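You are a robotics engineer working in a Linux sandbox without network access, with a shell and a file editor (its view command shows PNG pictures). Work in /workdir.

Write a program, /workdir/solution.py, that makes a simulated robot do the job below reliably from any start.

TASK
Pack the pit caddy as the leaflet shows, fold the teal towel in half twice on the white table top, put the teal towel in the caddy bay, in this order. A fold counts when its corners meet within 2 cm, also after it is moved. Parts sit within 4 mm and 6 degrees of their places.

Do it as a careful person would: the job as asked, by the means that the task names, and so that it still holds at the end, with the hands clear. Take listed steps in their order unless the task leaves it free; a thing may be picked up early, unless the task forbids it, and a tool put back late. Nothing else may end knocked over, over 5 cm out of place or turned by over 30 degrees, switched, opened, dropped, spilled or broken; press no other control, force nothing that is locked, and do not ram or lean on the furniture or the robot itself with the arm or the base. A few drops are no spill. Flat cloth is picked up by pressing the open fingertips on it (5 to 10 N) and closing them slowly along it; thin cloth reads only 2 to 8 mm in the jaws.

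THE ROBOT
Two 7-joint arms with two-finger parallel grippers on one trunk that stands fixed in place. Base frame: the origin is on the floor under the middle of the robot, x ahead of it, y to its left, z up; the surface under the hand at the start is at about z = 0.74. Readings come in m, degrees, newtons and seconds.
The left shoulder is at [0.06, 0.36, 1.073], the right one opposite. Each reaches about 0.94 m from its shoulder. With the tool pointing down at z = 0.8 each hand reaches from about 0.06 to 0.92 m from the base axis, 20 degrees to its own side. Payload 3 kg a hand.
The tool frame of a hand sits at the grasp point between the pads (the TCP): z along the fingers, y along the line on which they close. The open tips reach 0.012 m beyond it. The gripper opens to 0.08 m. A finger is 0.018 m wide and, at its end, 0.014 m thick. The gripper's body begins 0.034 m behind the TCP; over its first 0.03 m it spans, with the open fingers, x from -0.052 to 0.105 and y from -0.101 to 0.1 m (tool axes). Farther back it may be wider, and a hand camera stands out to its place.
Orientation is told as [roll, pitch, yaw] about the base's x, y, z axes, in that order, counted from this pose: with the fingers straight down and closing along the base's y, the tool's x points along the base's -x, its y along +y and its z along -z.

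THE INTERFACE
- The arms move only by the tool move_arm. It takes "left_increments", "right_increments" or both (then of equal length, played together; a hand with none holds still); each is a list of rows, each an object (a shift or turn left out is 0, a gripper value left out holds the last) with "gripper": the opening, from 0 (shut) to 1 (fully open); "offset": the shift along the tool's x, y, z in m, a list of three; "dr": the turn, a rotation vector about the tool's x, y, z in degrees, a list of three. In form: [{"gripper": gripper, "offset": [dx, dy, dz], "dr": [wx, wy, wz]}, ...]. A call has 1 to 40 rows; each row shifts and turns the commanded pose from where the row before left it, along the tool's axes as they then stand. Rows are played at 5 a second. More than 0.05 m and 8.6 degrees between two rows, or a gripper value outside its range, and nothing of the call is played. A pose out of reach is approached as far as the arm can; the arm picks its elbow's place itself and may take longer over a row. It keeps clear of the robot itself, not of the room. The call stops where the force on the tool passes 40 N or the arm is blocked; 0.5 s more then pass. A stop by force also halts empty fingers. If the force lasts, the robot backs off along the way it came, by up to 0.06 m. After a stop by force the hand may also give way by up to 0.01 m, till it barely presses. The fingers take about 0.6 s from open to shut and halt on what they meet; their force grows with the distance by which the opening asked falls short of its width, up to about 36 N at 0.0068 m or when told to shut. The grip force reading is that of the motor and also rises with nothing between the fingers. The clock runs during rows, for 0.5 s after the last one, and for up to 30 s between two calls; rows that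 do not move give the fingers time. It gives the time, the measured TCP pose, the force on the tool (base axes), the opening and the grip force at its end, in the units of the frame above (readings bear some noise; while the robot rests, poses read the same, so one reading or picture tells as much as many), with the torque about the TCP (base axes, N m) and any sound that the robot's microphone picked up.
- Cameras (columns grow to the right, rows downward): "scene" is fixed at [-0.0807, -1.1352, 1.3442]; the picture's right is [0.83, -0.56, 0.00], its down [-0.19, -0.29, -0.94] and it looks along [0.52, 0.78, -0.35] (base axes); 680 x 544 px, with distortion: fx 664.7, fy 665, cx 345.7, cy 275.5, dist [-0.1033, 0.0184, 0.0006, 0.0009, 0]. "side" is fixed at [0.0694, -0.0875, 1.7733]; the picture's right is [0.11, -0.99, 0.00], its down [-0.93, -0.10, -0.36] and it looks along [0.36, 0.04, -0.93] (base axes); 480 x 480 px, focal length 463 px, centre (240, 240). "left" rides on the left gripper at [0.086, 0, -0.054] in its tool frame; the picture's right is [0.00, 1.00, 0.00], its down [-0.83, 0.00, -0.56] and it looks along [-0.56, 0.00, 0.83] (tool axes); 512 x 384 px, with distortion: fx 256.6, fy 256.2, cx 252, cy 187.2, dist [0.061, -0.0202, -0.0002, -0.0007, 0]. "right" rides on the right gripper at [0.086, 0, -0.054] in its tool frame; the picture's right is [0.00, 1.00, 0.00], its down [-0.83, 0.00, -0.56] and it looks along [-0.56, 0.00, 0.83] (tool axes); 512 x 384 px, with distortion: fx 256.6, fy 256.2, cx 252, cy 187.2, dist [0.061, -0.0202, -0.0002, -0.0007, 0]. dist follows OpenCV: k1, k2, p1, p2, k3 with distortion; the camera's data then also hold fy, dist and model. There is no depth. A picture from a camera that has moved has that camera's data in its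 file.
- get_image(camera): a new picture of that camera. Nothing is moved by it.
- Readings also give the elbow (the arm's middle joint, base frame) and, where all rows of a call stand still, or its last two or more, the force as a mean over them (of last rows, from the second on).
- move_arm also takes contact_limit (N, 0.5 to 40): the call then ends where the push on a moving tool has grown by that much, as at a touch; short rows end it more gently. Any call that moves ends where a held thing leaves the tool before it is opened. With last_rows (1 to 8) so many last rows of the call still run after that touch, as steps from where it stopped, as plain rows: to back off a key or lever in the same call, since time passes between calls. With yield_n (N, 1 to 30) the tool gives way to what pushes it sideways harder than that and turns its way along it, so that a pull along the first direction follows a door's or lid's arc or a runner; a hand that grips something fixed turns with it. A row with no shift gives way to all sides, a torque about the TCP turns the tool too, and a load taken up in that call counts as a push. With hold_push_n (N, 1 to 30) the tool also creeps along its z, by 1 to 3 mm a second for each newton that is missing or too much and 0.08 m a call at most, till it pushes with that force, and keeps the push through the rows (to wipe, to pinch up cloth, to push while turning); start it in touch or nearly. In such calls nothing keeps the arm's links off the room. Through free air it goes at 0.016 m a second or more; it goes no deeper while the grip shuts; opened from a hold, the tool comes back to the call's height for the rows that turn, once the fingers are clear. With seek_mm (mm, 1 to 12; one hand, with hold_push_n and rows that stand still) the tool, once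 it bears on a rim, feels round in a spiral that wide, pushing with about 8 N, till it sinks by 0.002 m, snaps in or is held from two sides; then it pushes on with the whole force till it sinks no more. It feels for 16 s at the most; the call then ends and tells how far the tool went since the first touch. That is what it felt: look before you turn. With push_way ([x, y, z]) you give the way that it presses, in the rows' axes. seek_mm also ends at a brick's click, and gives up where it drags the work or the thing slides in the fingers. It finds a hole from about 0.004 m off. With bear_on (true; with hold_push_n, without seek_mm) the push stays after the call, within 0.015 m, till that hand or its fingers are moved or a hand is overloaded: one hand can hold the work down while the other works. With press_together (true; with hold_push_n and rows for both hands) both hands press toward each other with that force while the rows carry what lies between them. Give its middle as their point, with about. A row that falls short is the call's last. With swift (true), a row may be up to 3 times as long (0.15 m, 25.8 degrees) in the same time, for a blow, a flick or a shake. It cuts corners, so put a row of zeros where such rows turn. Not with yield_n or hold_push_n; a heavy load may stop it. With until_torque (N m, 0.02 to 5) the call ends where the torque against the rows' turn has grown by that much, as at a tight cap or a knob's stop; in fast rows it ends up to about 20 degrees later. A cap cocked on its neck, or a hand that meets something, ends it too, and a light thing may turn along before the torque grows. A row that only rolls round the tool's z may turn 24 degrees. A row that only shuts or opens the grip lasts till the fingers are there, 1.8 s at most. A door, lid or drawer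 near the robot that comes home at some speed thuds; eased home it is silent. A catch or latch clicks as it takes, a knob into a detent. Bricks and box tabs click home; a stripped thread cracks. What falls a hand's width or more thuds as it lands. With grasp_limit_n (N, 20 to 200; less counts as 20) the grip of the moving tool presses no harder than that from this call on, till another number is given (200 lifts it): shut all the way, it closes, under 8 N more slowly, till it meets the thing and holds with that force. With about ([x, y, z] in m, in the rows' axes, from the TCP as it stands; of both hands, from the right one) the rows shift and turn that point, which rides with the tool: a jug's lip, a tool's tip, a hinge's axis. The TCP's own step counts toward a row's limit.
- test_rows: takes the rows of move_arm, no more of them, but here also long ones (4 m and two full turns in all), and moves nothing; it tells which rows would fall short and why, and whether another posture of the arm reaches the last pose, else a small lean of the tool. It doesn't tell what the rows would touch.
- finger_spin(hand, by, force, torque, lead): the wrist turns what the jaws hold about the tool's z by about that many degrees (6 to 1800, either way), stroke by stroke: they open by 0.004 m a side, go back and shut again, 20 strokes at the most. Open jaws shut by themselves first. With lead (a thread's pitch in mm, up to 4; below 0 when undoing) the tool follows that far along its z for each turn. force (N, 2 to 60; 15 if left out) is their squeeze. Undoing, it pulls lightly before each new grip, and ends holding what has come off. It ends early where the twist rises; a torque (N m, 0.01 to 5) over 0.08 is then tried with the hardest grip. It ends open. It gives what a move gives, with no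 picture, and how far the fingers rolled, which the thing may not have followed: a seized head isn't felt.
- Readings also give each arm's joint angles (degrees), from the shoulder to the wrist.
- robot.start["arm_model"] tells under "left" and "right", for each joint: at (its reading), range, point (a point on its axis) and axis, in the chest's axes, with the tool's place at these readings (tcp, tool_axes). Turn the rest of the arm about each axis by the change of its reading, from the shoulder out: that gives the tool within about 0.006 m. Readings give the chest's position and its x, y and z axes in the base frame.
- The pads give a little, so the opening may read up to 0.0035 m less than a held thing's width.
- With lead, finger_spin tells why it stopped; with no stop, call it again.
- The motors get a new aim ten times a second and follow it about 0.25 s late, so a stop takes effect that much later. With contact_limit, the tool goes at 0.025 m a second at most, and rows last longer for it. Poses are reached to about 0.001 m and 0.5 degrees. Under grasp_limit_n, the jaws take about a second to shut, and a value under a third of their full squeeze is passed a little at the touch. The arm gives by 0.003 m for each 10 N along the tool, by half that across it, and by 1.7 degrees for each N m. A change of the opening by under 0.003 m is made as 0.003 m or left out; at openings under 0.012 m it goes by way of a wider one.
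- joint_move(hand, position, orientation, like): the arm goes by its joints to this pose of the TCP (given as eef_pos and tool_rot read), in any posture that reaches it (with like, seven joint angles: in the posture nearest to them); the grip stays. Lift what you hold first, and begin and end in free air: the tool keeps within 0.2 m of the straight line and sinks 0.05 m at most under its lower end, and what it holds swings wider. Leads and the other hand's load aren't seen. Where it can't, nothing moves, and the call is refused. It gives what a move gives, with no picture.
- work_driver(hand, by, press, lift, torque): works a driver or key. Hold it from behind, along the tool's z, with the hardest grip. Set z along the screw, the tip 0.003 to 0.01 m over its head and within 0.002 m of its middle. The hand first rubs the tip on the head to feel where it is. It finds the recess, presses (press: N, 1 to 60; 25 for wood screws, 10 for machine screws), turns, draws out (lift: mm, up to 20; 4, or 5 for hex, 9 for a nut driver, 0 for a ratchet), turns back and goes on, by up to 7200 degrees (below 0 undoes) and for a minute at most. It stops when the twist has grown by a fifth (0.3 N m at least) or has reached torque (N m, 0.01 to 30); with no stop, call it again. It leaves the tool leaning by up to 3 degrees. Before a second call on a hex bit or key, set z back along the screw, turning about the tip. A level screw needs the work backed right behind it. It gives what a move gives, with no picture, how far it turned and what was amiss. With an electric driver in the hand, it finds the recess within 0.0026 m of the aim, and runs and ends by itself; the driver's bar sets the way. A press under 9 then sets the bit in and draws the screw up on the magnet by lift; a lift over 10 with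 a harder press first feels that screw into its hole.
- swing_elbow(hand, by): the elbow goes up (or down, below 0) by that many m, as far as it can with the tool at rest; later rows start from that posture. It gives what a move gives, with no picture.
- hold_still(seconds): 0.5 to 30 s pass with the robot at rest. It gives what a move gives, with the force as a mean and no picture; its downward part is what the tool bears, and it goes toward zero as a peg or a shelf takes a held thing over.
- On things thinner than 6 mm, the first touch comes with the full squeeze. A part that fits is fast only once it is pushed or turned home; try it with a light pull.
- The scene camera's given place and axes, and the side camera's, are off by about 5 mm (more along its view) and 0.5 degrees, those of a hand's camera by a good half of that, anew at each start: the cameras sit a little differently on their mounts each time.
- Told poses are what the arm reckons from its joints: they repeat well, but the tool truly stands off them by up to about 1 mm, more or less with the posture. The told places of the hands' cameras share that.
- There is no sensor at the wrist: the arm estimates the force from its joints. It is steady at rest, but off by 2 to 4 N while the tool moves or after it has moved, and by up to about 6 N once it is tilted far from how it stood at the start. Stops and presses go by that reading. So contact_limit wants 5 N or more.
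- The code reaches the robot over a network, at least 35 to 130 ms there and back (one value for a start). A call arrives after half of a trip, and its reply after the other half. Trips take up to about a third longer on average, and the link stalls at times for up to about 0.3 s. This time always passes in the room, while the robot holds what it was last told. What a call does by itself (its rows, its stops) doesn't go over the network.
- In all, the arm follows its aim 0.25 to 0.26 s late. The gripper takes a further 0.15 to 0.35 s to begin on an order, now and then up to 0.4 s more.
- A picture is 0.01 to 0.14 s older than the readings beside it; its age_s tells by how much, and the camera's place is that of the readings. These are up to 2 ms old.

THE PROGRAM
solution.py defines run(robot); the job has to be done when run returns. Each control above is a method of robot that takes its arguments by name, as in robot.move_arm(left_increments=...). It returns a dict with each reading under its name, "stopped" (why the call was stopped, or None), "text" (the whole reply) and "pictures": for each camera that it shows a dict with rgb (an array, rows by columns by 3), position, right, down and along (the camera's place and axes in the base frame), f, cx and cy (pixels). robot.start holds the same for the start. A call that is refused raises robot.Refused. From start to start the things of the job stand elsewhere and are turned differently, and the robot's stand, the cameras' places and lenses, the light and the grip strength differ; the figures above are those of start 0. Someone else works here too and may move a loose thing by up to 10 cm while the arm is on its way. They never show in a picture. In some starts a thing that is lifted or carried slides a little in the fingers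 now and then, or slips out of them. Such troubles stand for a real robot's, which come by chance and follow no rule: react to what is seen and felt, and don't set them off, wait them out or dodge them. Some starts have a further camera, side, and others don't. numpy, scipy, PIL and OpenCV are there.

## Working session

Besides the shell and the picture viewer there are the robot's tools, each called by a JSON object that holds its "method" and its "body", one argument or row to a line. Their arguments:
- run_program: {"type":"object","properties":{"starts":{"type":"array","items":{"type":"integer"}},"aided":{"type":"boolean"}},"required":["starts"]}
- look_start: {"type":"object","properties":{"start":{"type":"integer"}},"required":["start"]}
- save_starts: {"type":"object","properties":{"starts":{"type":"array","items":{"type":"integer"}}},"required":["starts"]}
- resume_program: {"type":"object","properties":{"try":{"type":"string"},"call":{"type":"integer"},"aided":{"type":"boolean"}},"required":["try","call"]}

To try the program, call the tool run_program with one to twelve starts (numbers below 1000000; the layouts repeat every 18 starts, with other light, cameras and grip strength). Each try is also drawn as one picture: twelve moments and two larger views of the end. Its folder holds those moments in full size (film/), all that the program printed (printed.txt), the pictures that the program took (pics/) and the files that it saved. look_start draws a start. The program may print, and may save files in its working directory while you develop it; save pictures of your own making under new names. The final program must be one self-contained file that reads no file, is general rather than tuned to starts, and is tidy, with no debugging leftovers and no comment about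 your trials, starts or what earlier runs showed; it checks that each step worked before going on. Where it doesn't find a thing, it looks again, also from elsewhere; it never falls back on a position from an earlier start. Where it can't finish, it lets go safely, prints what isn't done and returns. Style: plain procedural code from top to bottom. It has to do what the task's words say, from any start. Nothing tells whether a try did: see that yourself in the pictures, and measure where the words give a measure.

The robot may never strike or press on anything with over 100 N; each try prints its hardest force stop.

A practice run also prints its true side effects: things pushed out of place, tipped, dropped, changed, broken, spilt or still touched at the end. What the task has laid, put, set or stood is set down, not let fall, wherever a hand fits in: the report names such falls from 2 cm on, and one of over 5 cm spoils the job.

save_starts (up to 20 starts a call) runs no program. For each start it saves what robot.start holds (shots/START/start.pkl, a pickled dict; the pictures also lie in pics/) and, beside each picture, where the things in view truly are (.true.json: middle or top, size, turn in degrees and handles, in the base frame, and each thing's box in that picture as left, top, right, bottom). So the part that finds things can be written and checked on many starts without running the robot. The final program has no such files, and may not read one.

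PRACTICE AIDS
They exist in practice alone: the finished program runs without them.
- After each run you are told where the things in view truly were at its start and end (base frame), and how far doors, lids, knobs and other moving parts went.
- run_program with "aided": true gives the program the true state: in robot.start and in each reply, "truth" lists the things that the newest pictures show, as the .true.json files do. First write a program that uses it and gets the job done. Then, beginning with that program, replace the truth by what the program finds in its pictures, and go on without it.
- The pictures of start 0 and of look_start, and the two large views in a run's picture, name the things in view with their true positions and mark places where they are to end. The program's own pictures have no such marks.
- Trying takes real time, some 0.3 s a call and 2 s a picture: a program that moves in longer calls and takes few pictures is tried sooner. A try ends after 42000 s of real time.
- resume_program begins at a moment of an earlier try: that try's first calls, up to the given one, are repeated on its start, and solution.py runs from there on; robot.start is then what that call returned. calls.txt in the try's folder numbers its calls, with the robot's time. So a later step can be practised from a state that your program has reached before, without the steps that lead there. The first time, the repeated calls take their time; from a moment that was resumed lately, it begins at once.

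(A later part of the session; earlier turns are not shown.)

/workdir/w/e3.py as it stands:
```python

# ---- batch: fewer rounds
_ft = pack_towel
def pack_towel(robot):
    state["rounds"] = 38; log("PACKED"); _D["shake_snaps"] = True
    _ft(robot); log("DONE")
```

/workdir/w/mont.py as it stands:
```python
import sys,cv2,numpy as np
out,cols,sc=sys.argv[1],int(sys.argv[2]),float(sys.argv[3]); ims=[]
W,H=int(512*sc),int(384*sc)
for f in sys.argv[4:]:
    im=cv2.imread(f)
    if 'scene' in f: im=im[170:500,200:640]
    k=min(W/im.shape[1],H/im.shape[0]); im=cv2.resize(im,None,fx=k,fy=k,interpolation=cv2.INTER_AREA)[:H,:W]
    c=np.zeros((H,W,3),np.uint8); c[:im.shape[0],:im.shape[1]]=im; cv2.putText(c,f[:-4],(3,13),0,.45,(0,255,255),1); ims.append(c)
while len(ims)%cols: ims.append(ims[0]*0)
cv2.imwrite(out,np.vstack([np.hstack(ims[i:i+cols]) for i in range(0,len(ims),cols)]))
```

```bash
cd /workdir; sed -n 1,135p w/src_bak_064/j_fold.py; cat w/dev.py
```

```text
# ---------------------------------------------------------------- folding the towel
# Each fold is made by lifting the towel along its fold line, so that the halves hang side by side,
# and sweeping it down on the table with the fold leading.

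# The towel after each fold: its size along the fold and across it, and how ragged its outline may be.
STRIP = (TOWEL_LONG + 0.003, TOWEL_SHORT / 2, 0.0095)
PACKET = (TOWEL_SHORT / 2 + 0.002, TOWEL_LONG / 2 + 0.007, 0.0044)
SWEEP_SLIP = 0.006  # The half that lands on top gains this much in the sweep.
RIDGE_LIFT, RIDGE_REACH, RIDGE_TIPS, RIDGE_SLOPE = 0.085, 0.108, 0.05, 17
GATE = np.array([BAY[0], -CADDY_HALF[1] - 0.065])
SCOOP_OPENING, SCOOP_ROLL = 0.03, 7


def sweep_course(hang, end):
    return np.array([[0, hang + 0.025], [0.8 * hang, 0.72 * hang], [1.45 * hang, end + 0.01], [1.45 * hang + 0.02, end]])


def ridge_ways(first, loop, outward):
    """The poses for the second fold: one hand pinches the loop and lifts it, the other takes the ridge that rises."""
    second, out = OTHER[first], np.concatenate([outward, np.zeros(outward.shape[:-1] + (4,))], -1)
    pinch = fingertips_down(loop + 0.004 * outward, wrist_yaw(first, loop, heading(-outward))[0], -15)
    take = raised(fingertips_down(loop - RIDGE_REACH * outward,
                                  wrist_yaw(second, loop, heading(outward))[0], -33), RIDGE_TIPS)
    lifted = pinch + [0, 0, RIDGE_LIFT, 0, -5, 0]
    return {first: np.stack([pinch, lifted, lifted], -2),
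            second: np.stack([raised(take, 0.06) - 0.07 * out, raised(take, 0.04) - 0.04 * out, take], -2)}


def ridge_effort(first, loop, outward):
    crossed = np.maximum(-SIDE[first] * outward[..., 1] - 0.35, 0)
    return np.maximum(effort(ridge_ways(first, loop, outward)), 0.6 + 0.39 * cramped(first, loop)) + 10 * crossed


def strip_lays(leads, pitches, spacing):
    """The ways of laying the first fold, rated also by how well the second one can follow."""
    course = sweep_course(TOWEL_SHORT / 2 - 0.02, 0.012)
    frames, costs = free_frames(np.arange(-60, 61, 10), leads, course, TOWEL_LONG + 0.02)
    if len(frames):
        later = np.min([ridge_effort(hand, frames[:, :2] + 0.015 * travel(frames), travel(frames)) for hand in HANDS], 0)
        behind = frames[:, None, :2] + np.array([[-0.28], [-0.2], [0.12]]) * travel(frames)[:, None]
        crowded = cKDTree(obstacles()).query(np.insert(behind, 2, state["table"] + 0.1, axis=2))[0].min(axis=1) < 0.05
        costs += 2 * np.maximum(later, 0.6) + 2 * (later > 1) + crowded
    return rate_lays(frames, costs, pitches, spacing, course)


def fold_along(robot, first, second):
    """Folds the spread towel along its length, given the corners of its flat side; False if the arms can't."""
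    inward, cloud = left_of(unit(second - first)), obstacles()
    ends = dict(zip(HANDS, sorted((first, second), key=lambda end: -end[1])))
    across = unit(ends["left"] - ends["right"])
    onward = np.sign(-left_of(across) @ inward)

    def pose_at(hand, edge, pitch):
        spot = edge - SIDE[hand] * across * 0.012
        return fingertips_down(spot, wrist_yaw(hand, spot, heading(across) - 90 - 90 * SIDE[hand])[0], pitch)

    def poses_for(pitches, depth):
        return {hand: pose_at(hand, ends[hand] + depth * inward, pitches[hand]) for hand in HANDS}

    options = [dict(zip(HANDS, pitches)) for pitches in lattice(NIP_PITCHES, NIP_PITCHES)]
    for pitches in sorted(options, key=lambda pitches: max(effort(approach(poses_for(pitches, STRIP[1]))), 0.6)):
        lays = strip_lays([-1, 1], pitches, TOWEL_LONG - 0.04)
        poses = poses_for(pitches, STRIP[1])
        if lays and free_hands(poses.values(), cloud) and can_approach(robot, poses):
            break
    else:
        return False
    lead = min(lays, key=lambda lay: lay[0] + 0.4 * (lay[1][3] != onward))[1][3]
    depth = TOWEL_SHORT / 2 - SWEEP_SLIP * lead * onward
    if move(robot, approach(poses_for(pitches, depth)), opening=NIP_OPENING):
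        return True
    for hand in HANDS:
        view, outward = look(robot, hand), SIDE[hand] * across
        edge, base = edge_near(view, ends[hand] + depth * inward, outward), edge_near(view, ends[hand] - 0.03 * outward, -inward)
        if edge is None or base is None:
            return True
        poses[hand] = pose_at(hand, edge + 0.7 * inward * ((base - ends[hand]) @ inward), pitches[hand])
    if not take_cloth(robot, poses):
        return True
    if lift(robot, HANDS, 0.185):
        spacing = pull_taut(robot, TOWEL_LONG)
        if all(map(has_cloth, HANDS)) and lay_down(robot, strip_lays([lead], pitches, spacing), HANDS):
            leave_cloth(robot, HANDS)
            state.update(folds=1, towel=state["towel"] - 0.05 * state["way"])
            return True
    give_up(robot)
    return True


def packet_lays(pitches, spacing):
    """The ways of laying the second fold so that it points at the end of the caddy's bay."""
    course = sweep_course(TOWEL_LONG / 2 - 0.022, 0.014)
    before, aside, askew, lead = lattice(span(0.07, 0.19, 0.02), span(-0.04, 0.1, 0.02), np.arange(-30, 31, 10), [-1, 1]).T
    way = direction(state["caddy"][2] + 90 + askew)
    ends = in_caddy(GATE)[:2] - way * before[:, None] - left_of(way) * aside[:, None]
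    frames = np.c_[ends, heading(way * lead[:, None]), lead]
    rim = lattice(np.linspace(-course[-1, 0], 0, 4), [-0.08, 0.08])
    room = room_at(ends[:, None] + way[:, None] * rim[:, :1] + left_of(way)[:, None] * rim[:, 1:]).min(axis=1)
    swing = np.abs(frames[:, 2] + 90 - heading(state["aim"]["left"] - state["aim"]["right"]) % 360)
    costs = 0.006 * np.abs(askew) + 0.5 * np.abs(aside) / before + 0.001 * np.abs(wrap(swing)) + 3 * np.abs(before - 0.12)
    fit = (room > 0.01) & (np.abs(frames[:, 2]) < 115) & (np.abs(aside) < 0.6 * before)
    return rate_lays(frames[fit], costs[fit], pitches, spacing, course, apart=0.04)


def take_ridge(robot, first, loop, outward):
    """Gets hold of the strip's fold line with both hands and brings it level; False if a hand misses."""
    second, ways = OTHER[first], ridge_ways(first, loop, outward)
    if not nip(robot, first, ways[first][0]) or not has_cloth(first, 4) or go(robot, first, ways[first][1], step=0.01):
        return False
    for lower in (0.0, 0.012):
        if go(robot, second, *raised(ways[second][1:], -lower), step=0.025, opening=0.08):
            return False
        note(robot.move_arm(**{second + "_increments": [{"gripper": part} for part in (0.7, 0.45, 0.2, 0.0)]}))
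        if has_cloth(second, 4):
            pivot, pose = state["aim"][first], state["aim"][second]
            tilt = Rotation.from_rotvec(np.r_[left_of(outward), 0] * RIDGE_SLOPE, degrees=True).as_matrix()
            level = pose_from(pivot[:3] + tilt @ (pose[:3] - pivot[:3]), tilt @ tool_axes(pose))
            level[5] = pose[5]
            return not move(robot, {first: [raised(pivot, 0.135)], second: [raised(level, 0.135)]}, step=0.015)
        set_jaws(robot, second, 0.08)
    return False


def fold_across(robot, loop, outward):
    """Folds the strip in half, given the middle of its folded side; False if the arms can't."""
    cloud = obstacles()
    for first in sorted(HANDS, key=lambda hand: ridge_effort(hand, loop, outward)):
        ways = ridge_ways(first, loop, outward)
        lead_in = approach({hand: raised(way[0], 0 if hand == first else -0.1) for hand, way in ways.items()}, 0.17)
        if (ridge_effort(first, loop, outward) < 1.15 and effort(lead_in) < 1.15
                and all(free_hands([*lead_in[hand], *ways[hand]], cloud, 0.08) for hand in HANDS)
                and in_reach(robot, {hand: [*lead_in[hand], *raised(ways[hand], 0.003)] for hand in HANDS})):
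            break


# ---------------- DEV instrumentation (not part of the final program)
import pickle as _pk, time as _tm, traceback as _tb, sys as _sys
np.set_printoptions(suppress=True, precision=4, linewidth=250)
_D = {"n": 0, "depth": 0, "looks": 0}
def _fmt(x):
    if isinstance(x, dict):
        if "foot" in x: return "<%s %s %s z%s y%.0f%s>" % (x["colour"], x["kind"], (x["foot"]*1000).round(1), np.degrees(x["axes"][:2,2]).round(1), heading(x["axes"][:,0]), " s%.2f" % x["score"] if "score" in x else "")
        if "raw" in x: return "view%s" % x.get("id", "")
        if "spot" in x: return "seat(%s %s %.3f)" % (x["colour"], x["kind"], x["rest"])
        return "{" + ",".join("%s:%s" % (k, _fmt(v)) for k, v in x.items()) + "}"
    if isinstance(x, np.ndarray): return str(x.round(4)) if x.size < 13 else "arr%s" % (x.shape,)
    if isinstance(x, (list, tuple)): return "[" + ", ".join(map(_fmt, x[:12])) + "]"
    if isinstance(x, (float, np.floating)): return "%.4g" % x
    if hasattr(x, "move_arm"): return ""
    return str(x)
def log(*a):
    with open("log.txt", "a") as f: f.write("%4d %6.1f %s%s\n" % (_D["n"], state.get("reply", {}).get("t", 0), " " * _D["depth"], " ".join(map(_fmt, a))))
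def _wrap(name, args=True, pre=False, extra=None):
    f = globals().get(name)
    if f is None: return
    def g(*a, **k):
        if pre: log(">", name, *(a if args else ()))
        _D["depth"] += 1; t = _tm.process_time()
        try: r = f(*a, **k)
        finally: _D["depth"] -= 1
        log(name, *(a if args and not pre else ()), "->", r, *(extra() if extra else ()), "cpu%.1f" % (_tm.process_time() - t) if _tm.process_time() - t > 1 else "")
        return r
    globals()[name] = g
_look = look
def look(robot, hand):
    v = _look(robot, hand); _D["looks"] += 1; v["id"] = "%d%s" % (_D["n"], hand[0])
    p = _D["pic"]
    with open("looks%s.pkl" % (_D["looks"] // 100 or ""), "ab") as f:
        _pk.dump(dict(n=_D["n"], hand=hand, by=_sys._getframe(1).f_code.co_name, pic={k: x for k, x in p.items() if k != "rgb"}, png=cv2.imencode(".png", p["rgb"])[1], pose=v["pose"], width=state["width"][hand], mount=state["mount"].get(hand), truth=_D.get("truth"),
                      state={k: x for k, x in state.items() if k not in ("views", "reply", "heaps")}), f)
    return v
class _Robot:
    def __init__(s, r): s.r = r; s.start = r.start; s.Refused = r.Refused
    def __getattr__(s, name):
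        f = getattr(s.r, name)
        def g(**k):
            _D["n"] += 1
            try: r = f(**k)
            except s.Refused as e: log("REFUSED", name, str(e)[:200]); raise
            if "truth" in r: _D["truth"] = r["truth"]
            if name == "get_image": _D["pic"] = r["pictures"][k["camera"]]
            elif name in ("swing_elbow", "joint_move"): log("SWING" if name[0] == "s" else "UNWIND", _sys._getframe(1).f_code.co_name, k["hand"], state["reply"][k["hand"] + "_elbow"], r[k["hand"] + "_elbow"], np.round(state["reply"][k["hand"] + "_joint angles"]), np.round(r[k["hand"] + "_joint angles"]))
            elif name == "test_rows":
                if "fall short" in r["text"]: log("short:", r["text"][:130].replace("\n", " "))
            else:
                snd = [l for l in r["text"].splitlines() if "sound" in l.lower() or "heard" in l.lower()]
                extra = [l for l in r["text"].splitlines() if "out of reach" in l or (l.split(":")[0] not in r and not l.startswith(("chest", "left_", "right_", "t:")))]
                if "blocked" in str(r.get("stopped")): log("BLOCK", r["left_elbow"], r["right_elbow"], np.round(r["left_joint angles"]), np.round(r["right_joint angles"]))
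                if extra and not r.get("stopped"): log("TEXT", " | ".join(extra)[:400])
                if r.get("stopped") or snd or "contact_limit" in k or "hold_push_n" in k:
                    log("STOP" if r.get("stopped") else "move", str(r.get("stopped")).replace("the force on the tool changed by as much as was asked","touch")[:330], snd, *[(h[0], np.array(r[h + "_eef_pos"]), np.array(r[h + "_force"]), r[h + "_gripper_width"], *((np.array(r[h + "_torque"]), np.array(r[h + "_tool_rot"])) if "hold_push_n" in k else ())) for h in HANDS if h + "_increments" in k])
            return r
        return g
for _n in ("find_caddy", "find_leaflet", "find_mount", "nothing_moved", "in_reach"): _wrap(_n, args=False)
for _n in ("refit_caddy",): _wrap(_n)
for _n in ("check_grip", "set_jaws"): _wrap(_n)
_wrap("plan_transfer", args=False)
for _n in ("fill_seat", "pick_up", "insert", "shift", "set_down"): _wrap(_n, pre=True)
_wrap("survey", extra=lambda: (len(state["views"]), state["parts"]))
_pl = part_likeness
def part_likeness(views, part, *a, **k):
    r = _pl(views, part, *a, **k)
    if _sys._getframe(1).f_code.co_name in ("pick_up", "fill_seat") or (_sys._getframe(1).f_code.co_name == "nothing_moved" and r < 0.5): log("likeness", views, part, r)
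    return r
_run = run
def run(robot):
    try: _run(_Robot(robot))
    except Exception: log(_tb.format_exc()); print(_tb.format_exc()[-600:])
    log("END", [s["filled"] for s in state["seats"]]); _pk.dump({k: x for k, x in state.items() if k not in ("views", "reply")}, open("state.pkl", "wb"))
    print("calls", _D["n"], "looks", _D["looks"], "filled", sum(s["filled"] for s in state["seats"]))
for _n in ("plan_lift", "clean_edge"): _wrap(_n, args=False)
_wrap("reach_lay", args=False, extra=lambda: (state["way"], state["aim"]["left"].round(2), state["aim"]["right"].round(2)))
_wrap("nip", extra=lambda: (state["width"],))
for _n in ("pull_taut", "edge_near"): _wrap(_n)
for _n in ("fold_along", "fold_across", "take_ridge", "draw_packet", "give_up"): _wrap(_n, pre=True)
_wrap("lift_towel", args=False, pre=True); _wrap("lay_flat", pre=True)
_lo = loop_of
def loop_of(o, *a):
    r = _lo(o, *a); c, st = rectangle_of(o); log("RECT", (length(np.roll(c, -1, 0) - c) * 1000).round(), round(st * 1000, 1), "->", r); return r

_wrap("take_corner", args=False)
def plane_img(v, lo, hi, res=.001):
    P = np.stack(np.broadcast_arrays(np.arange(hi[0], lo[0], -res)[:, None], np.arange(hi[1], lo[1], -res)[None], .742), -1)
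    uv = project(v, P).astype(np.float32)
    return np.uint8(255 * np.clip(cv2.remap(v["rgb"], uv[..., 0], uv[..., 1], cv2.INTER_CUBIC)[:, :, ::-1] * .7, 0, 1) ** .7).copy()
def save_img(tag, im):
    _D["snaps"] = _D.get("snaps", 0) + 1; cv2.imwrite("s%02d_%s.png" % (_D["snaps"], tag), im)
def truth_corners():
    t = [t for t in (_D.get("truth") or []) if "towel" in t["name"]]
    return np.array(t[0]["own_corners"]) if t else None
def draw_outline(views, o, tag="see"):
    mid = (o.min(0) + o.max(0)) / 2; lo, hi, res = mid - .26, mid + .26, .0012
    im = plane_img(min(views, key=lambda v: length(v["at"][:2] - mid)), lo, hi, res)
    px = lambda p: (int((hi[1] - p[1]) / res), int((hi[0] - p[0]) / res))
    for p in o[::2]: cv2.circle(im, px(p), 0, (0, 255, 255), -1)
    for c in corners_of(o, views)[:7]:
        cv2.line(im, px(c["tip"]), px(c["tip"] + .03 * c["inward"]), (0, 0, 255), 1); cv2.putText(im, "%.2f%s" % (c["score"], "f" * int(c["flat"])), px(c["tip"] - .02 * c["inward"] + [0, .015]), 0, .45, (0, 0, 200), 1)
    tc = truth_corners()
    if tc is not None:
        for k, p in enumerate(tc): cv2.circle(im, px(p), 3, (255, 0, 255), 1); cv2.putText(im, str(k), px(p + [0, -.005, 0]), 0, .4, (255, 0, 255), 1)
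        log("TRUE", tc.ravel(), np.array([length(tc[i] - tc[j]) for i, j in ((0, 1), (1, 2), (2, 3), (3, 0), (0, 2), (1, 3))]).round(3))
    cv2.putText(im, "n%d mid %.2f %.2f area %.4f" % (_D["n"], *mid, area_of(o)), (4, im.shape[0] - 6), 0, .45, (255, 0, 0), 1)
    save_img(tag, im)
_to = towel_outline
def towel_outline(views, *a, **k):
    o = _to(views, *a, **k)
    if o is not None and _sys._getframe(1).f_code.co_name in ("see_towel", "see_packet"): draw_outline(views, o)
    return o

_pl2 = plan_lift
def plan_lift(robot, o, cs):
    picks, poses = _pl2(robot, o, cs)
    name = "s%02d_see.png" % _D["snaps"]; im = cv2.imread(name); hi = centre_of(o) + .26
    px = lambda p: (int((hi[1] - p[1]) / .0012), int((hi[0] - p[0]) / .0012))
    for p in poses.values():
        for s in (-1, 1): cv2.circle(im, px(p[:2] + s * .032 * direction(p[5] + 90)), 5, (255, 255, 255), 2)
    cv2.imwrite(name, im); return picks, poses

def scene_snap(robot, tag):
    im = robot.get_image(camera="scene")["pictures"]["scene"]["rgb"][:, :, ::-1]
    cv2.imwrite("h%02d_%s.jpg" % (_D.get("snaps", 0), tag), im)
_ho = hang_out
def hang_out(robot, hands):
    r = _ho(robot, hands); log("HANG", r, state["width"])
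    if _D.get("shake_snaps"): scene_snap(robot, "b")
    return r
_wrap("fold_down", args=False, pre=True); _wrap("corner_near")
```

```bash
cd /workdir; cat src/c_move.py; cat w/exp.py; cat w/ed.py
```

```text
# ---------------------------------------------------------------- moving

def note(reply, exact=()):
    """Keeps the readings, and from them the estimate of each hand's commanded pose."""
    state["reply"] = reply
    for hand in HANDS:
        pose = np.array(list(reply[hand + "_eef_pos"]) + list(reply[hand + "_tool_rot"]), float)
        aim = state["aim"].get(hand, pose)
        pose[3:] = aim[3:] + wrap(pose[3:] - aim[3:])
        error = pose - aim
        near = np.linalg.norm(error[:3]) < 0.002 and np.abs(error[3:]).max() < 0.8
        state["aim"][hand] = aim + error * (0.25 if near and hand not in exact else 1.0)
        state["pose"][hand] = pose
        state["width"][hand] = reply[hand + "_gripper_width"]


def rows_through(poses):
    """The rows that lead from the first pose through the others."""
    rows = []
    for a, b in zip(poses, poses[1:]):
        axes = tool_axes(a)
        twist = Rotation.from_matrix(axes.T @ tool_axes(b)).as_rotvec(degrees=True)
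        rows.append({"offset": (axes.T @ (b[:3] - a[:3])).tolist(), "dr": twist.tolist()})
    return rows


def fine_paths(ways, step, swing):
    """Each hand's waypoints cut into equally many steps, from its commanded pose on."""
    paths = {hand: [state["aim"][hand]] for hand in ways}
    for goals in zip(*ways.values()):
        gaps = [np.asarray(goal, float) - paths[hand][-1] for hand, goal in zip(ways, goals)]
        count = max(max(np.linalg.norm(gap[:3]) / step, np.hypot(abs(gap[3]) + abs(gap[5]), gap[4]) / swing)
                    for gap in gaps)
        for hand, goal in zip(ways, goals):
            paths[hand] += list(segment(paths[hand][-1], goal, max(int(np.ceil(count)), 1) + 1)[1:])
    return paths


def mind_elbow(robot, hand):
    """Raises an elbow that has swung outward, away from the wall beside the robot."""
    astray = np.array(state["reply"][hand + "_elbow"]) - arm_points(hand, state["pose"][hand])[0]
    if SIDE[hand] * astray[1] > 0.07:
        note(robot.swing_elbow(hand=hand, by=0.2))


def move(robot, ways, step=0.04, opening=None, **options):
    """Moves hands through their waypoints together; returns why it stopped, or None."""
    paths, batch = fine_paths(ways, step, 7.5), 10 if step >= 0.02 else 40
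    for first in range(0, len(next(iter(paths.values()))) - 1, batch):
        rows = {}
        for hand, path in paths.items():
            stretch = path[first:first + batch + 1]
            rows[hand + "_increments"] = rows_through(stretch)
            if opening is not None:
                rows[hand + "_increments"][0]["gripper"] = float(np.clip(opening / 0.08, 0, 1))
            state["aim"][hand] = stretch[-1]
        reply = robot.move_arm(**rows, **options)
        note(reply, exact=ways if reply["stopped"] else ())
        for hand in ways if step > 0.01 and not options else ():
            mind_elbow(robot, hand)
        if reply["stopped"] or "out of reach" in reply["text"]:
            return reply["stopped"] or "out of reach"
    return None


def go(robot, hand, *poses, **options):
    return move(robot, {hand: poses}, **options)


def trust_readings(*hands):
    """Counts the next move from the measured pose, which takes out the arm's steady error."""
    for hand in hands:
        state["aim"][hand] = state["pose"][hand].copy()


def set_jaws(robot, hand, opening, **options):
    note(robot.move_arm(**{hand + "_increments": [{"gripper": float(np.clip(opening / 0.08, 0, 1))}]}, **options))
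    return state["width"][hand]


def in_reach(robot, ways):
    """Whether the arms can follow these waypoints from where they are."""
    paths = fine_paths(ways, 1.0, 45.0)
    try:
        reply = robot.test_rows(**{hand + "_increments": rows_through(path) for hand, path in paths.items()})
    except robot.Refused:
        return False
    return "fall short" not in reply["text"]


def at_height(pose, height):
    return np.r_[pose[:2], state["table"] + height, pose[3:]]


def raised(pose, by):
    return np.asarray(pose, float) + [0, 0, by, 0, 0, 0]


SHOULDERS = {"left": np.array([0.06, 0.36, 1.073]), "right": np.array([0.06, -0.36, 1.073])}
SIDE = {"left": 1.0, "right": -1.0}


def wrist_yaw(hand, place, yaw):
    """The yaw as the wrist can reach it at this place, and how many degrees it has to spare."""
    middle = heading(np.asarray(place)[..., :2] - SHOULDERS[hand][:2]) - 45.0 * SIDE[hand]
    off = wrap(yaw - middle)
    return middle + off, 164.0 - np.abs(off)


def strain(hand, poses):
    """How awkward poses are for the arm, from 0 (easy) to 1 and more (not to be used)."""
    fingers = tool_axes(poses)[..., 2]
    wrist = poses[..., :3] - 0.207 * fingers - SHOULDERS[hand]
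    stretch = length(wrist)
    bend = 10 + 100 * stretch - np.degrees(np.arcsin(dot(fingers[..., :2], unit(wrist[..., :2]))))
    return np.max([0 * stretch, (stretch - 0.68) / 0.11, (0.42 - stretch) / 0.12, (40 - bend) / 20,
                   (60 - wrist_yaw(hand, poses, poses[..., 5])[1]) / 45], axis=0)


ARM_RADII = np.array([0.08, 0.08, 0.08, 0.08, 0.075, 0.06, 0.05, 0.035, 0.035, 0.025])


def arm_points(hand, poses):
    """Points along an arm whose elbow is up, from the elbow to the hand's camera."""
    across, along, fingers = np.moveaxis(tool_axes(poses), -1, 0)
    flange = poses[..., :3] - 0.207 * fingers - SHOULDERS[hand]
    wrist = flange - 0.088 * unit(flange - dot(flange, fingers)[..., None] * fingers)
    reach, line = length(wrist)[..., None], unit(wrist)
    out = (0.327 ** 2 - 0.393 ** 2 + reach ** 2) / (2 * reach)
    elbow = out * line + np.sqrt(np.maximum(0.327 ** 2 - out ** 2, 0)) * unit(UP - line[..., 2:] * line)
    palm = flange + 0.13 * fingers
    points = [*np.linspace(elbow, wrist, 5), flange, flange + 0.07 * fingers,
              palm + 0.07 * along, palm - 0.07 * along, palm + 0.09 * across]
    return np.stack(points, -2) + SHOULDERS[hand]


def effort(ways, apart=0.09):
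    """The worst strain along the hands' ways; it counts too if the arms aren't this far apart."""
    worst = [strain(hand, poses) for hand, poses in ways.items()]
    if len(ways) == 2:
        left, right = (arm_points(hand, ways[hand]) for hand in HANDS)
        gaps = length(left[..., None, :] - right[..., None, :, :]) - ARM_RADII - ARM_RADII[:, None]
        worst.append((apart - gaps.min(axis=(-2, -1))) / 0.08)
    return np.max(worst, axis=(0, -1))


def hand_blocks(opening):
    """The hand as boxes in its tool frame: low corners and high corners."""
    half = opening / 2
    blocks = [([-0.020, -0.102, -0.055], [0.020, 0.102, -0.034]),
              ([-0.030, -0.103, -0.125], [0.030, 0.103, -0.055]),
              ([-0.052, -0.030, -0.090], [-0.030, 0.030, -0.050]),
              ([0.072, -0.016, -0.082], [0.108, 0.016, -0.043]),
              ([0.030, -0.007, -0.105], [0.060, 0.007, -0.079]),
              ([0.060, -0.007, -0.090], [0.080, 0.007, -0.069]),
              ([-0.060, -0.090, -0.170], [0.060, 0.090, -0.125]),
              ([-0.075, -0.075, -0.290], [0.075, 0.075, -0.170])]
    for thick, top, bottom in ((0.015, -0.008, 0.012), (0.019, -0.014, -0.008), (0.023, -0.02, -0.014),
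                               (0.027, -0.034, -0.02)):
        blocks.append(([-0.010, half, top], [0.010, half + thick, bottom]))
        blocks.append(([-0.010, -half - thick, top], [0.010, -half, bottom]))
    return np.array(blocks, np.float32).transpose(1, 0, 2)


def clearance(pose, opening, cloud):
    """The least distance from the hand at this pose to the cloud's points; 0 at the table or a wall."""
    axes = tool_axes(pose)
    low, high = hand_blocks(opening)
    middles, sizes = pose[:3] + (low + high) / 2 @ axes.T, (high - low) / 2 @ np.abs(axes.T)
    if (middles - sizes)[:, 2].min() < state["table"] + 0.001 or ((middles + sizes)[:, :2] > state["walls"]).any():
        return 0.0
    local = ((cloud - pose[:3]) @ axes).astype(np.float32)
    local = local[(np.abs(local[:, :2]).max(axis=1) < 0.14) & (local[:, 2] < 0.045)]
    if not len(local):
        return 0.03
    outside = np.maximum(np.maximum(low - local[:, None], local[:, None] - high), 0)
    return min(0.03, float(np.sqrt((outside ** 2).sum(axis=2).min())))


# ---------------- experiment harness: resume from a packed state
def _packed_state(robot):
    import glob as _g
    best = None
    for f in sorted(_g.glob("/workdir/ckpt/*.pkl")):
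        s = _pk.load(open(f, "rb"))
        if s["_id"] == CKPT: best = s
    state.update(best); state.update(aim={}, folds=0, way=None, rounds=0, parts=[])
    note(robot.start)
    _D["truth"] = robot.start.get("truth")
def towel_truth():
    return [t for t in (_D.get("truth") or []) if "towel" in t["name"]]
def snap(robot, tag="", cams=("scene", "side")):
    for c in cams:
        try: r = robot.get_image(camera=c)
        except Exception as e: continue
        _D["snaps"] = _D.get("snaps", 0) + 1
        cv2.imwrite("s%02d_%s_%s.png" % (_D["snaps"], tag, c), r["pictures"][c]["rgb"][:, :, ::-1])
    log("SNAP", tag)
def run(robot):
    r = _Robot(robot)
    try:
        _packed_state(r); experiment(r)
    except Exception: log(_tb.format_exc()); print(_tb.format_exc()[-600:])
    _pk.dump({k: x for k, x in state.items() if k not in ("views", "reply")}, open("state.pkl", "wb"))
def tpinch(robot, hand, xy, yaw, opening=0.04, pitch=0, push=7, n=8):
    pose = np.array([xy[0], xy[1], 0.74 + 0.012, 0, pitch, yaw], float)
    hop(robot, {hand: raised(pose, 0.12)}, opening=opening)
    go(robot, hand, raised(pose, 0.012), step=0.03)
    rows = [{}] * 3 + [{"gripper": opening / 0.08 * (1 - (k + 1) / n)} for k in range(n)] + [{}] * 2
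    r = robot.move_arm(**{hand + "_increments": rows}, hold_push_n=push, push_way=(tool_axes(pose).T @ -UP).tolist(), grasp_limit_n=200)
    note(r, exact=(hand,))
def hsnap(robot, hand, tag):
    v = look(robot, hand); _D["snaps"] = _D.get("snaps", 0) + 1
    cv2.imwrite("s%02d_%s_%s.png" % (_D["snaps"], tag, hand), v["raw"][:, :, ::-1]); return v
def own(robot, k=None):
    robot.get_image(camera="side")
    c = np.array(towel_truth()[0]["own_corners"]); return c if k is None else c[k]
def pair(x, z, y0, half, pitch=0):
    return {"left": np.r_[x, y0 + half, z, 0, pitch, -90], "right": np.r_[x, y0 - half, z, 0, pitch, 90]}
def both(robot, poses, **k):
    return move(robot, {h: [p[h] for p in poses] for h in HANDS}, **k)
def top(robot, tag="t", x=0.45, y=-0.24):
    hop(robot, {"left": np.r_[0.44, 0.3, 1.08, 0, 20, 0], "right": np.r_[x + .1, y, 1.12, 0, 34, 0]}, opening=0.08)
    hsnap(robot, "right", tag); snap(robot, tag, ("side",))
def stretch(robot, x, z, y0, h0, hmax=0.24):
    both(robot, [pair(x, z, y0, h0)], step=0.03)
    both(robot, [pair(x, z, y0, hmax)], step=0.005, contact_limit=5)
    return (state["pose"]["left"][1] - state["pose"]["right"][1]) / 2
def edge_pinch(robot, hand, c, other, inside, along=0.018, inward=0.02, w=0.05, **k):
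    e = unit((other - c)[:2]); n = np.array([-e[1], e[0]]); n *= np.sign(n @ (inside - c)[:2])
    xy = c[:2] + along * e + inward * n
    tpinch(robot, hand, xy, wrist_yaw(hand, xy, heading(e))[0], w, n=10, **k)
def home(robot):
    for h in HANDS:
        hop(robot, {h: np.r_[0.5, 0.1 if h == "left" else -0.4, 1.05, 0, 0, -30 * SIDE[h]]})
        note(robot.swing_elbow(hand=h, by=0.2))
def lean(p, deg):
    """fingers lean toward +x by deg"""
    return {h: pose_from(q[:3], turn(0, -deg) @ tool_axes(q)) for h, q in p.items()}
def pinch2(robot, hand, xy, inward, w, roll=0, push=7, n=10, pitch=0, flip=0):
    """inward: unit vector from the edge into the cloth; roll>0 lowers the outer finger"""
    yaw = wrist_yaw(hand, xy, heading(inward) - 90 + flip)[0]
    pose = np.array([xy[0], xy[1], 0.752, 0, pitch, yaw], float)
    ax = np.cross(np.r_[inward, 0], UP)
    pose = pose_from(pose[:3], Rotation.from_rotvec(ax * roll, degrees=True).as_matrix() @ tool_axes(pose)); pose[5] = yaw
    hop(robot, {hand: raised(pose, 0.05)}, opening=w)
    go(robot, hand, raised(pose, 0.008), step=0.02)
    rows = [{}] * 4 + [{"gripper": w / 0.08 * (1 - (k + 1) / n)} for k in range(n)] + [{}] * 2
    note(robot.move_arm(**{hand + "_increments": rows}, hold_push_n=push, push_way=(tool_axes(pose).T @ -UP).tolist(), grasp_limit_n=200), exact=(hand,))
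    return pose
def unjam(robot):
    go(robot, "right", state["aim"]["right"] + [0.12, -0.1, 0.1, 0, 0, 0])
    hop(robot, {"left": rest_pose("left")})
    hop(robot, {"right": np.r_[0.55, -0.35, 1.0, 0, 0, 0]}); note(robot.swing_elbow(hand="right", by=0.2))
def nip_rows(w, slide=0.0, n=10):
    return [{}] * 4 + [{"gripper": w / 0.08 * (1 - (k + 1) / n), "offset": [0, slide / n, 0]} for k in range(n)] + [{}] * 2
def nip_both(robot, poses, w=0.04, push=7):
    hop(robot, {h: raised(p, 0.10) for h, p in poses.items()}, opening=w)
    for h in poses: note(robot.swing_elbow(hand=h, by=0.2))
    move(robot, {h: [raised(p, 0.010)] for h, p in poses.items()}, step=0.03)
    for h, p in poses.items():
        note(robot.move_arm(**{h + "_increments": nip_rows(w)}, hold_push_n=push, push_way=(tool_axes(p).T @ -UP).tolist(), grasp_limit_n=200), exact=(h,))
def report(robot, tag):
    snap(robot, tag, ("side",)); c = np.array(towel_truth()[0]["own_corners"])
    log("DIST", tag, np.array([length(c[i] - c[j]) for i, j in ((0, 1), (1, 2), (2, 3), (3, 0), (0, 2), (1, 3))]))
def press_drag(robot, spots, way, push=4, step=0.008, pitch=-15):
    across = heading(spots["left"] - spots["right"]) - 90
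    poses = {h: fingertips_down(spots[h], wrist_yaw(h, spots[h], across - 90 * SIDE[h])[0], pitch) for h in spots}
    stand_back(robot)
    move(robot, approach(poses), opening=0)
    move(robot, {h: [raised(p, 0.03)] for h, p in poses.items()})
    for h in poses: trust_readings(h)
    move(robot, {h: [raised(p, 0.005)] for h, p in poses.items()})
    n = int(length(way) / step)
    rows = {h + "_increments": [{}] * 5 + [{"offset": (np.r_[way, 0] / n @ tool_axes(p)).tolist()}] * n for h, p in poses.items()}
    note(robot.move_arm(**rows, hold_push_n=push, push_way=(-UP @ tool_axes(poses["left"])).tolist()), exact=HANDS)
    move(robot, {h: [raised(state["aim"][h], 0.05)] for h in poses})
def two_nips(robot, spots, closing=None, pitch=-15):
    across = heading(spots["left"] - spots["right"]) - 90
    poses = {h: fingertips_down(spots[h], wrist_yaw(h, spots[h], across - 90 * SIDE[h])[0], pitch) for h in spots}
    stand_back(robot)
    move(robot, approach(poses), opening=NIP_OPENING)
    return [nip(robot, h, p) for h, p in poses.items()]
def fixed_lay(robot, x, y, lead, spacing, hang, hands=HANDS, head=0.0):
    w = lay_ways(np.array([[x, y, head, lead]]), {h: -15 for h in hands}, spacing, hang)
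    lead_in = abreast({h: w[h][0][0] for h in w})
    return lay_down(robot, {h: np.vstack([lead_in[h], w[h][0][1:]]) for h in w})
def quick(robot, tag):
    """side camera plan view with true corners"""
    go_up = {h: [np.r_[0.42, (0.25 if h == "left" else -0.62), 1.05, state["aim"][h][3:]]] for h in HANDS}
    stand_back(robot); move(robot, go_up)
    v = make_view(robot.get_image(camera="side")["pictures"]["side"]); c = truth_corners(); mid = c[:, :2].mean(0)
    lo, hi, res = mid - .26, mid + .26, .0012; im = plane_img(v, lo, hi, res)
    for k, p in enumerate(c): cv2.circle(im, (int((hi[1] - p[1]) / res), int((hi[0] - p[0]) / res)), 3, (255, 0, 255), 1)
    save_img(tag, im); log("TRUE", tag, c.ravel(), np.array([length(c[i] - c[j]) for i, j in ((0, 1), (1, 2), (2, 3), (3, 0), (0, 2), (1, 3))]).round(3))
    return c[:, :2]
def sweep_lay(robot, hands, way, hang, end=0.012):
    a = {h: state["aim"][h].copy() for h in hands}
    z0 = {h: fingertips_down(a[h][:2], a[h][5], a[h][4])[2] for h in hands}
    course = [(0, hang + 0.02), (0.8 * hang, 0.72 * hang), (1.5 * hang, end + 0.01), (1.5 * hang + 0.02, end)]
    return move(robot, {h: [np.r_[a[h][:2] + way * s, z0[h] + z, a[h][3:]] for s, z in course] for h in hands}, step=0.012)
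def sub(path, old, new):
    path='/workdir/'+path
    s=open(path).read(); assert s.count(old)==1,(path,old[:60],s.count(old)); open(path,'w').write(s.replace(old,new))
def setfn(path, name, new):
    """replace top-level function `name` by text new"""
    import re
    path='/workdir/'+path
    s=open(path).read(); m=re.search(r'^def %s\(.*?(?=\n\n\n|\Z)'%name,s,re.S|re.M); assert m,name
    open(path,'w').write(s[:m.start()]+new.strip('\n')+s[m.end():]+('' if s[m.end():] else '\n'))
```

```bash
cd /workdir; d=$(ls -d */095* 095* 2>/dev/null | head -1); echo $d; ls $d $d/* | head -60; cat w/show.sh; cat w/lk.py; sed -n 1,80p src/b_cam.py
```

```text
runs/095_start27
runs/095_start27/calls.txt
runs/095_start27/film.png
runs/095_start27/log.txt
runs/095_start27/looks.pkl
runs/095_start27/printed.txt
runs/095_start27/s01_see.png
runs/095_start27/s02_near_left.png
runs/095_start27/s03_near_right.png
runs/095_start27/s04_hang_left.png
runs/095_start27/s05_hang_right.png
runs/095_start27/s06_hang.png
runs/095_start27/s07_laid_right.png
runs/095_start27/s08_see.png
runs/095_start27/s09_near_left.png
runs/095_start27/s10_near_right.png
runs/095_start27/s11_hang_left.png
runs/095_start27/s12_hang_right.png
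runs/095_start27/s13_hang.png
runs/095_start27/s14_laid_right.png
runs/095_start27/s15_see.png
runs/095_start27/solution.py
runs/095_start27/state.pkl

runs/095_start27:
calls.txt
film
film.png
log.txt
looks.pkl
pics
printed.txt
s01_see.png
s02_near_left.png
s03_near_right.png
s04_hang_left.png
s05_hang_right.png
s06_hang.png
s07_laid_right.png
s08_see.png
s09_near_left.png
s10_near_right.png
s11_hang_left.png
s12_hang_right.png
s13_hang.png
s14_laid_right.png
s15_see.png
solution.py
state.pkl

runs/095_start27/film:
00_862s.png
01_909s.png
02_922s.png
03_934s.png
04_938s.png
05_939s.png
06_958s.png
07_958s.png
08_974s.png
09_980s.png
#!/bin/bash
# show.sh [cols] [scale] [glob]: log + montage of the newest run
d=$(ls -d /workdir/runs/* | tail -1); cd $d; echo $d; cut -c1-${W:-420} log.txt | tail -${N:-40}
python3 /workdir/w/mont.py /workdir/w/a.png ${1:-3} ${2:-0.8} ${3:-s??_*.png}
import sys; sys.path.insert(0,'/workdir')
import pickle, numpy as np, cv2
import solution as S
S.log=lambda *a: None
def looks(run):
    import glob; out=[]
    for name in sorted(glob.glob('/workdir/runs/%s/looks*.pkl'%run)):
        f=open(name,'rb')
        while True:
            try: out.append(pickle.load(f))
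            except EOFError: break
    return out
def view(L):
    v=S.make_view({**L['pic'],'rgb':cv2.imdecode(L['png'],1)},L['mount']); v['pose']=L['pose']; v['hidden']=S.finger_mask(v,L['pose'],L['width']); return v
def sheet(items,cols,out='/workdir/w/a.png',scale=1):
    ims=[]
    for t,im in items:
        im=cv2.resize(np.ascontiguousarray(im),None,fx=scale,fy=scale,interpolation=cv2.INTER_AREA); cv2.putText(im,t,(4,16),0,.5,(0,255,255),1); ims.append(im)
    while len(ims)%cols: ims.append(ims[0]*0)
    cv2.imwrite(out,np.vstack([np.hstack(ims[i:i+cols]) for i in range(0,len(ims),cols)]))
def bgr(L): return cv2.imdecode(L['png'],1)[:,:,::-1]


# ---------------------------------------------------------------- cameras

def make_view(picture, mount=None):
    """A picture with its camera; mount corrects the told place of a hand's camera."""
    axes = unit([picture["right"], picture["down"], picture["along"]])
    view = {"at": np.array(picture["position"], float), "axes": axes, "raw": picture["rgb"],
            "focal": np.array([picture["f"], picture.get("fy", picture["f"])], float),
            "centre": np.array([picture["cx"], picture["cy"]], float),
            "dist": np.array(picture.get("dist", np.zeros(5)), float), "maps": {}}
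    if mount is not None:
        view.update(remounted(view, mount))
    rgb = picture["rgb"].astype(np.float32)
    some = rgb[::4, ::4].reshape(-1, 3)
    pale = some[np.ptp(some, axis=1) < 0.36 * some.max(axis=1)]
    pale = pale[pale.sum(axis=1) >= np.percentile(pale.sum(axis=1), 50)]
    view["rgb"] = rgb / np.maximum(np.median(pale, axis=0), 1.0)
    return view


def remounted(view, mount):
    """The camera shifted and turned along its own axes."""
    twist = Rotation.from_rotvec(mount[3:], degrees=True).as_matrix()
    return {**view, "at": view["at"] + mount[:3] @ view["axes"], "axes": twist.T @ view["axes"]}


def project(view, points):
    local = (np.asarray(points, float) - view["at"]) @ view["axes"].T
    flat = local[..., :2] / np.maximum(local[..., 2:], 1e-3)
    flat = np.clip(flat, -1.5, 1.5)
    x, y = flat[..., 0], flat[..., 1]
    k1, k2, p1, p2, k3 = view["dist"]
    r2 = x * x + y * y
    gain = 1 + r2 * (k1 + r2 * (k2 + r2 * k3))
    bent = np.stack([x * gain + 2 * p1 * x * y + p2 * (r2 + 2 * x * x),
                     y * gain + 2 * p2 * x * y + p1 * (r2 + 2 * y * y)], -1)
    return bent * view["focal"] + view["centre"]


def sight_lines(view, pixels):
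    pixels = np.asarray(pixels, float)
    flat = ((pixels - view["centre"]) / view["focal"]).reshape(-1, 1, 2)
    flat = cv2.undistortPoints(flat, np.eye(3), view["dist"]).reshape(-1, 2)
    return unit(np.c_[flat, np.ones(len(flat))] @ view["axes"]).reshape(pixels.shape[:-1] + (3,))


def on_level(view, pixels, z):
    lines = sight_lines(view, pixels)
    return view["at"] + lines * (z - view["at"][2]) / np.minimum(lines[..., 2:], -0.05)


def sample(image, pixels):
    """Picture values between pixels; NaN outside the picture."""
    return ndimage.map_coordinates(image, [pixels[..., 1], pixels[..., 0]], order=1, cval=np.nan)


def ramp(value, low, high):
    return np.clip((value - low) / (high - low), 0.0, 1.0)


HUES = {"red": (0, 20), "yellow": (45, 17), "green": (130, 27), "teal": (176, 23),
        "blue": (220, 20), "purple": (272, 28)}


def layer(view, name):
    """How much each pixel looks like a colour, 'dark' or 'pale'; NaN where the fingers are."""
    maps, rgb = view["maps"], view["rgb"]
    if name in maps:
        return maps[name]
    if "hsv" not in maps:
        maps["hsv"] = cv2.cvtColor(cv2.GaussianBlur(rgb, (0, 0), 0.7), cv2.COLOR_RGB2HSV)
    hue, saturation, value = np.moveaxis(maps["hsv"], -1, 0)
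    if name == "bright":
        result = rgb.mean(axis=2)
    elif name == "pale":
        result = rgb.min(axis=2)
    elif name == "strong":
        result = rgb.max(axis=2)
    elif name == "ruddy":
```

```bash
cd /workdir/runs/095_start27; python3 /workdir/w/mont.py /workdir/w/a.png 3 1.0 s01_see.png s02_near_left.png s03_near_right.png
```

```text
(no output)
```

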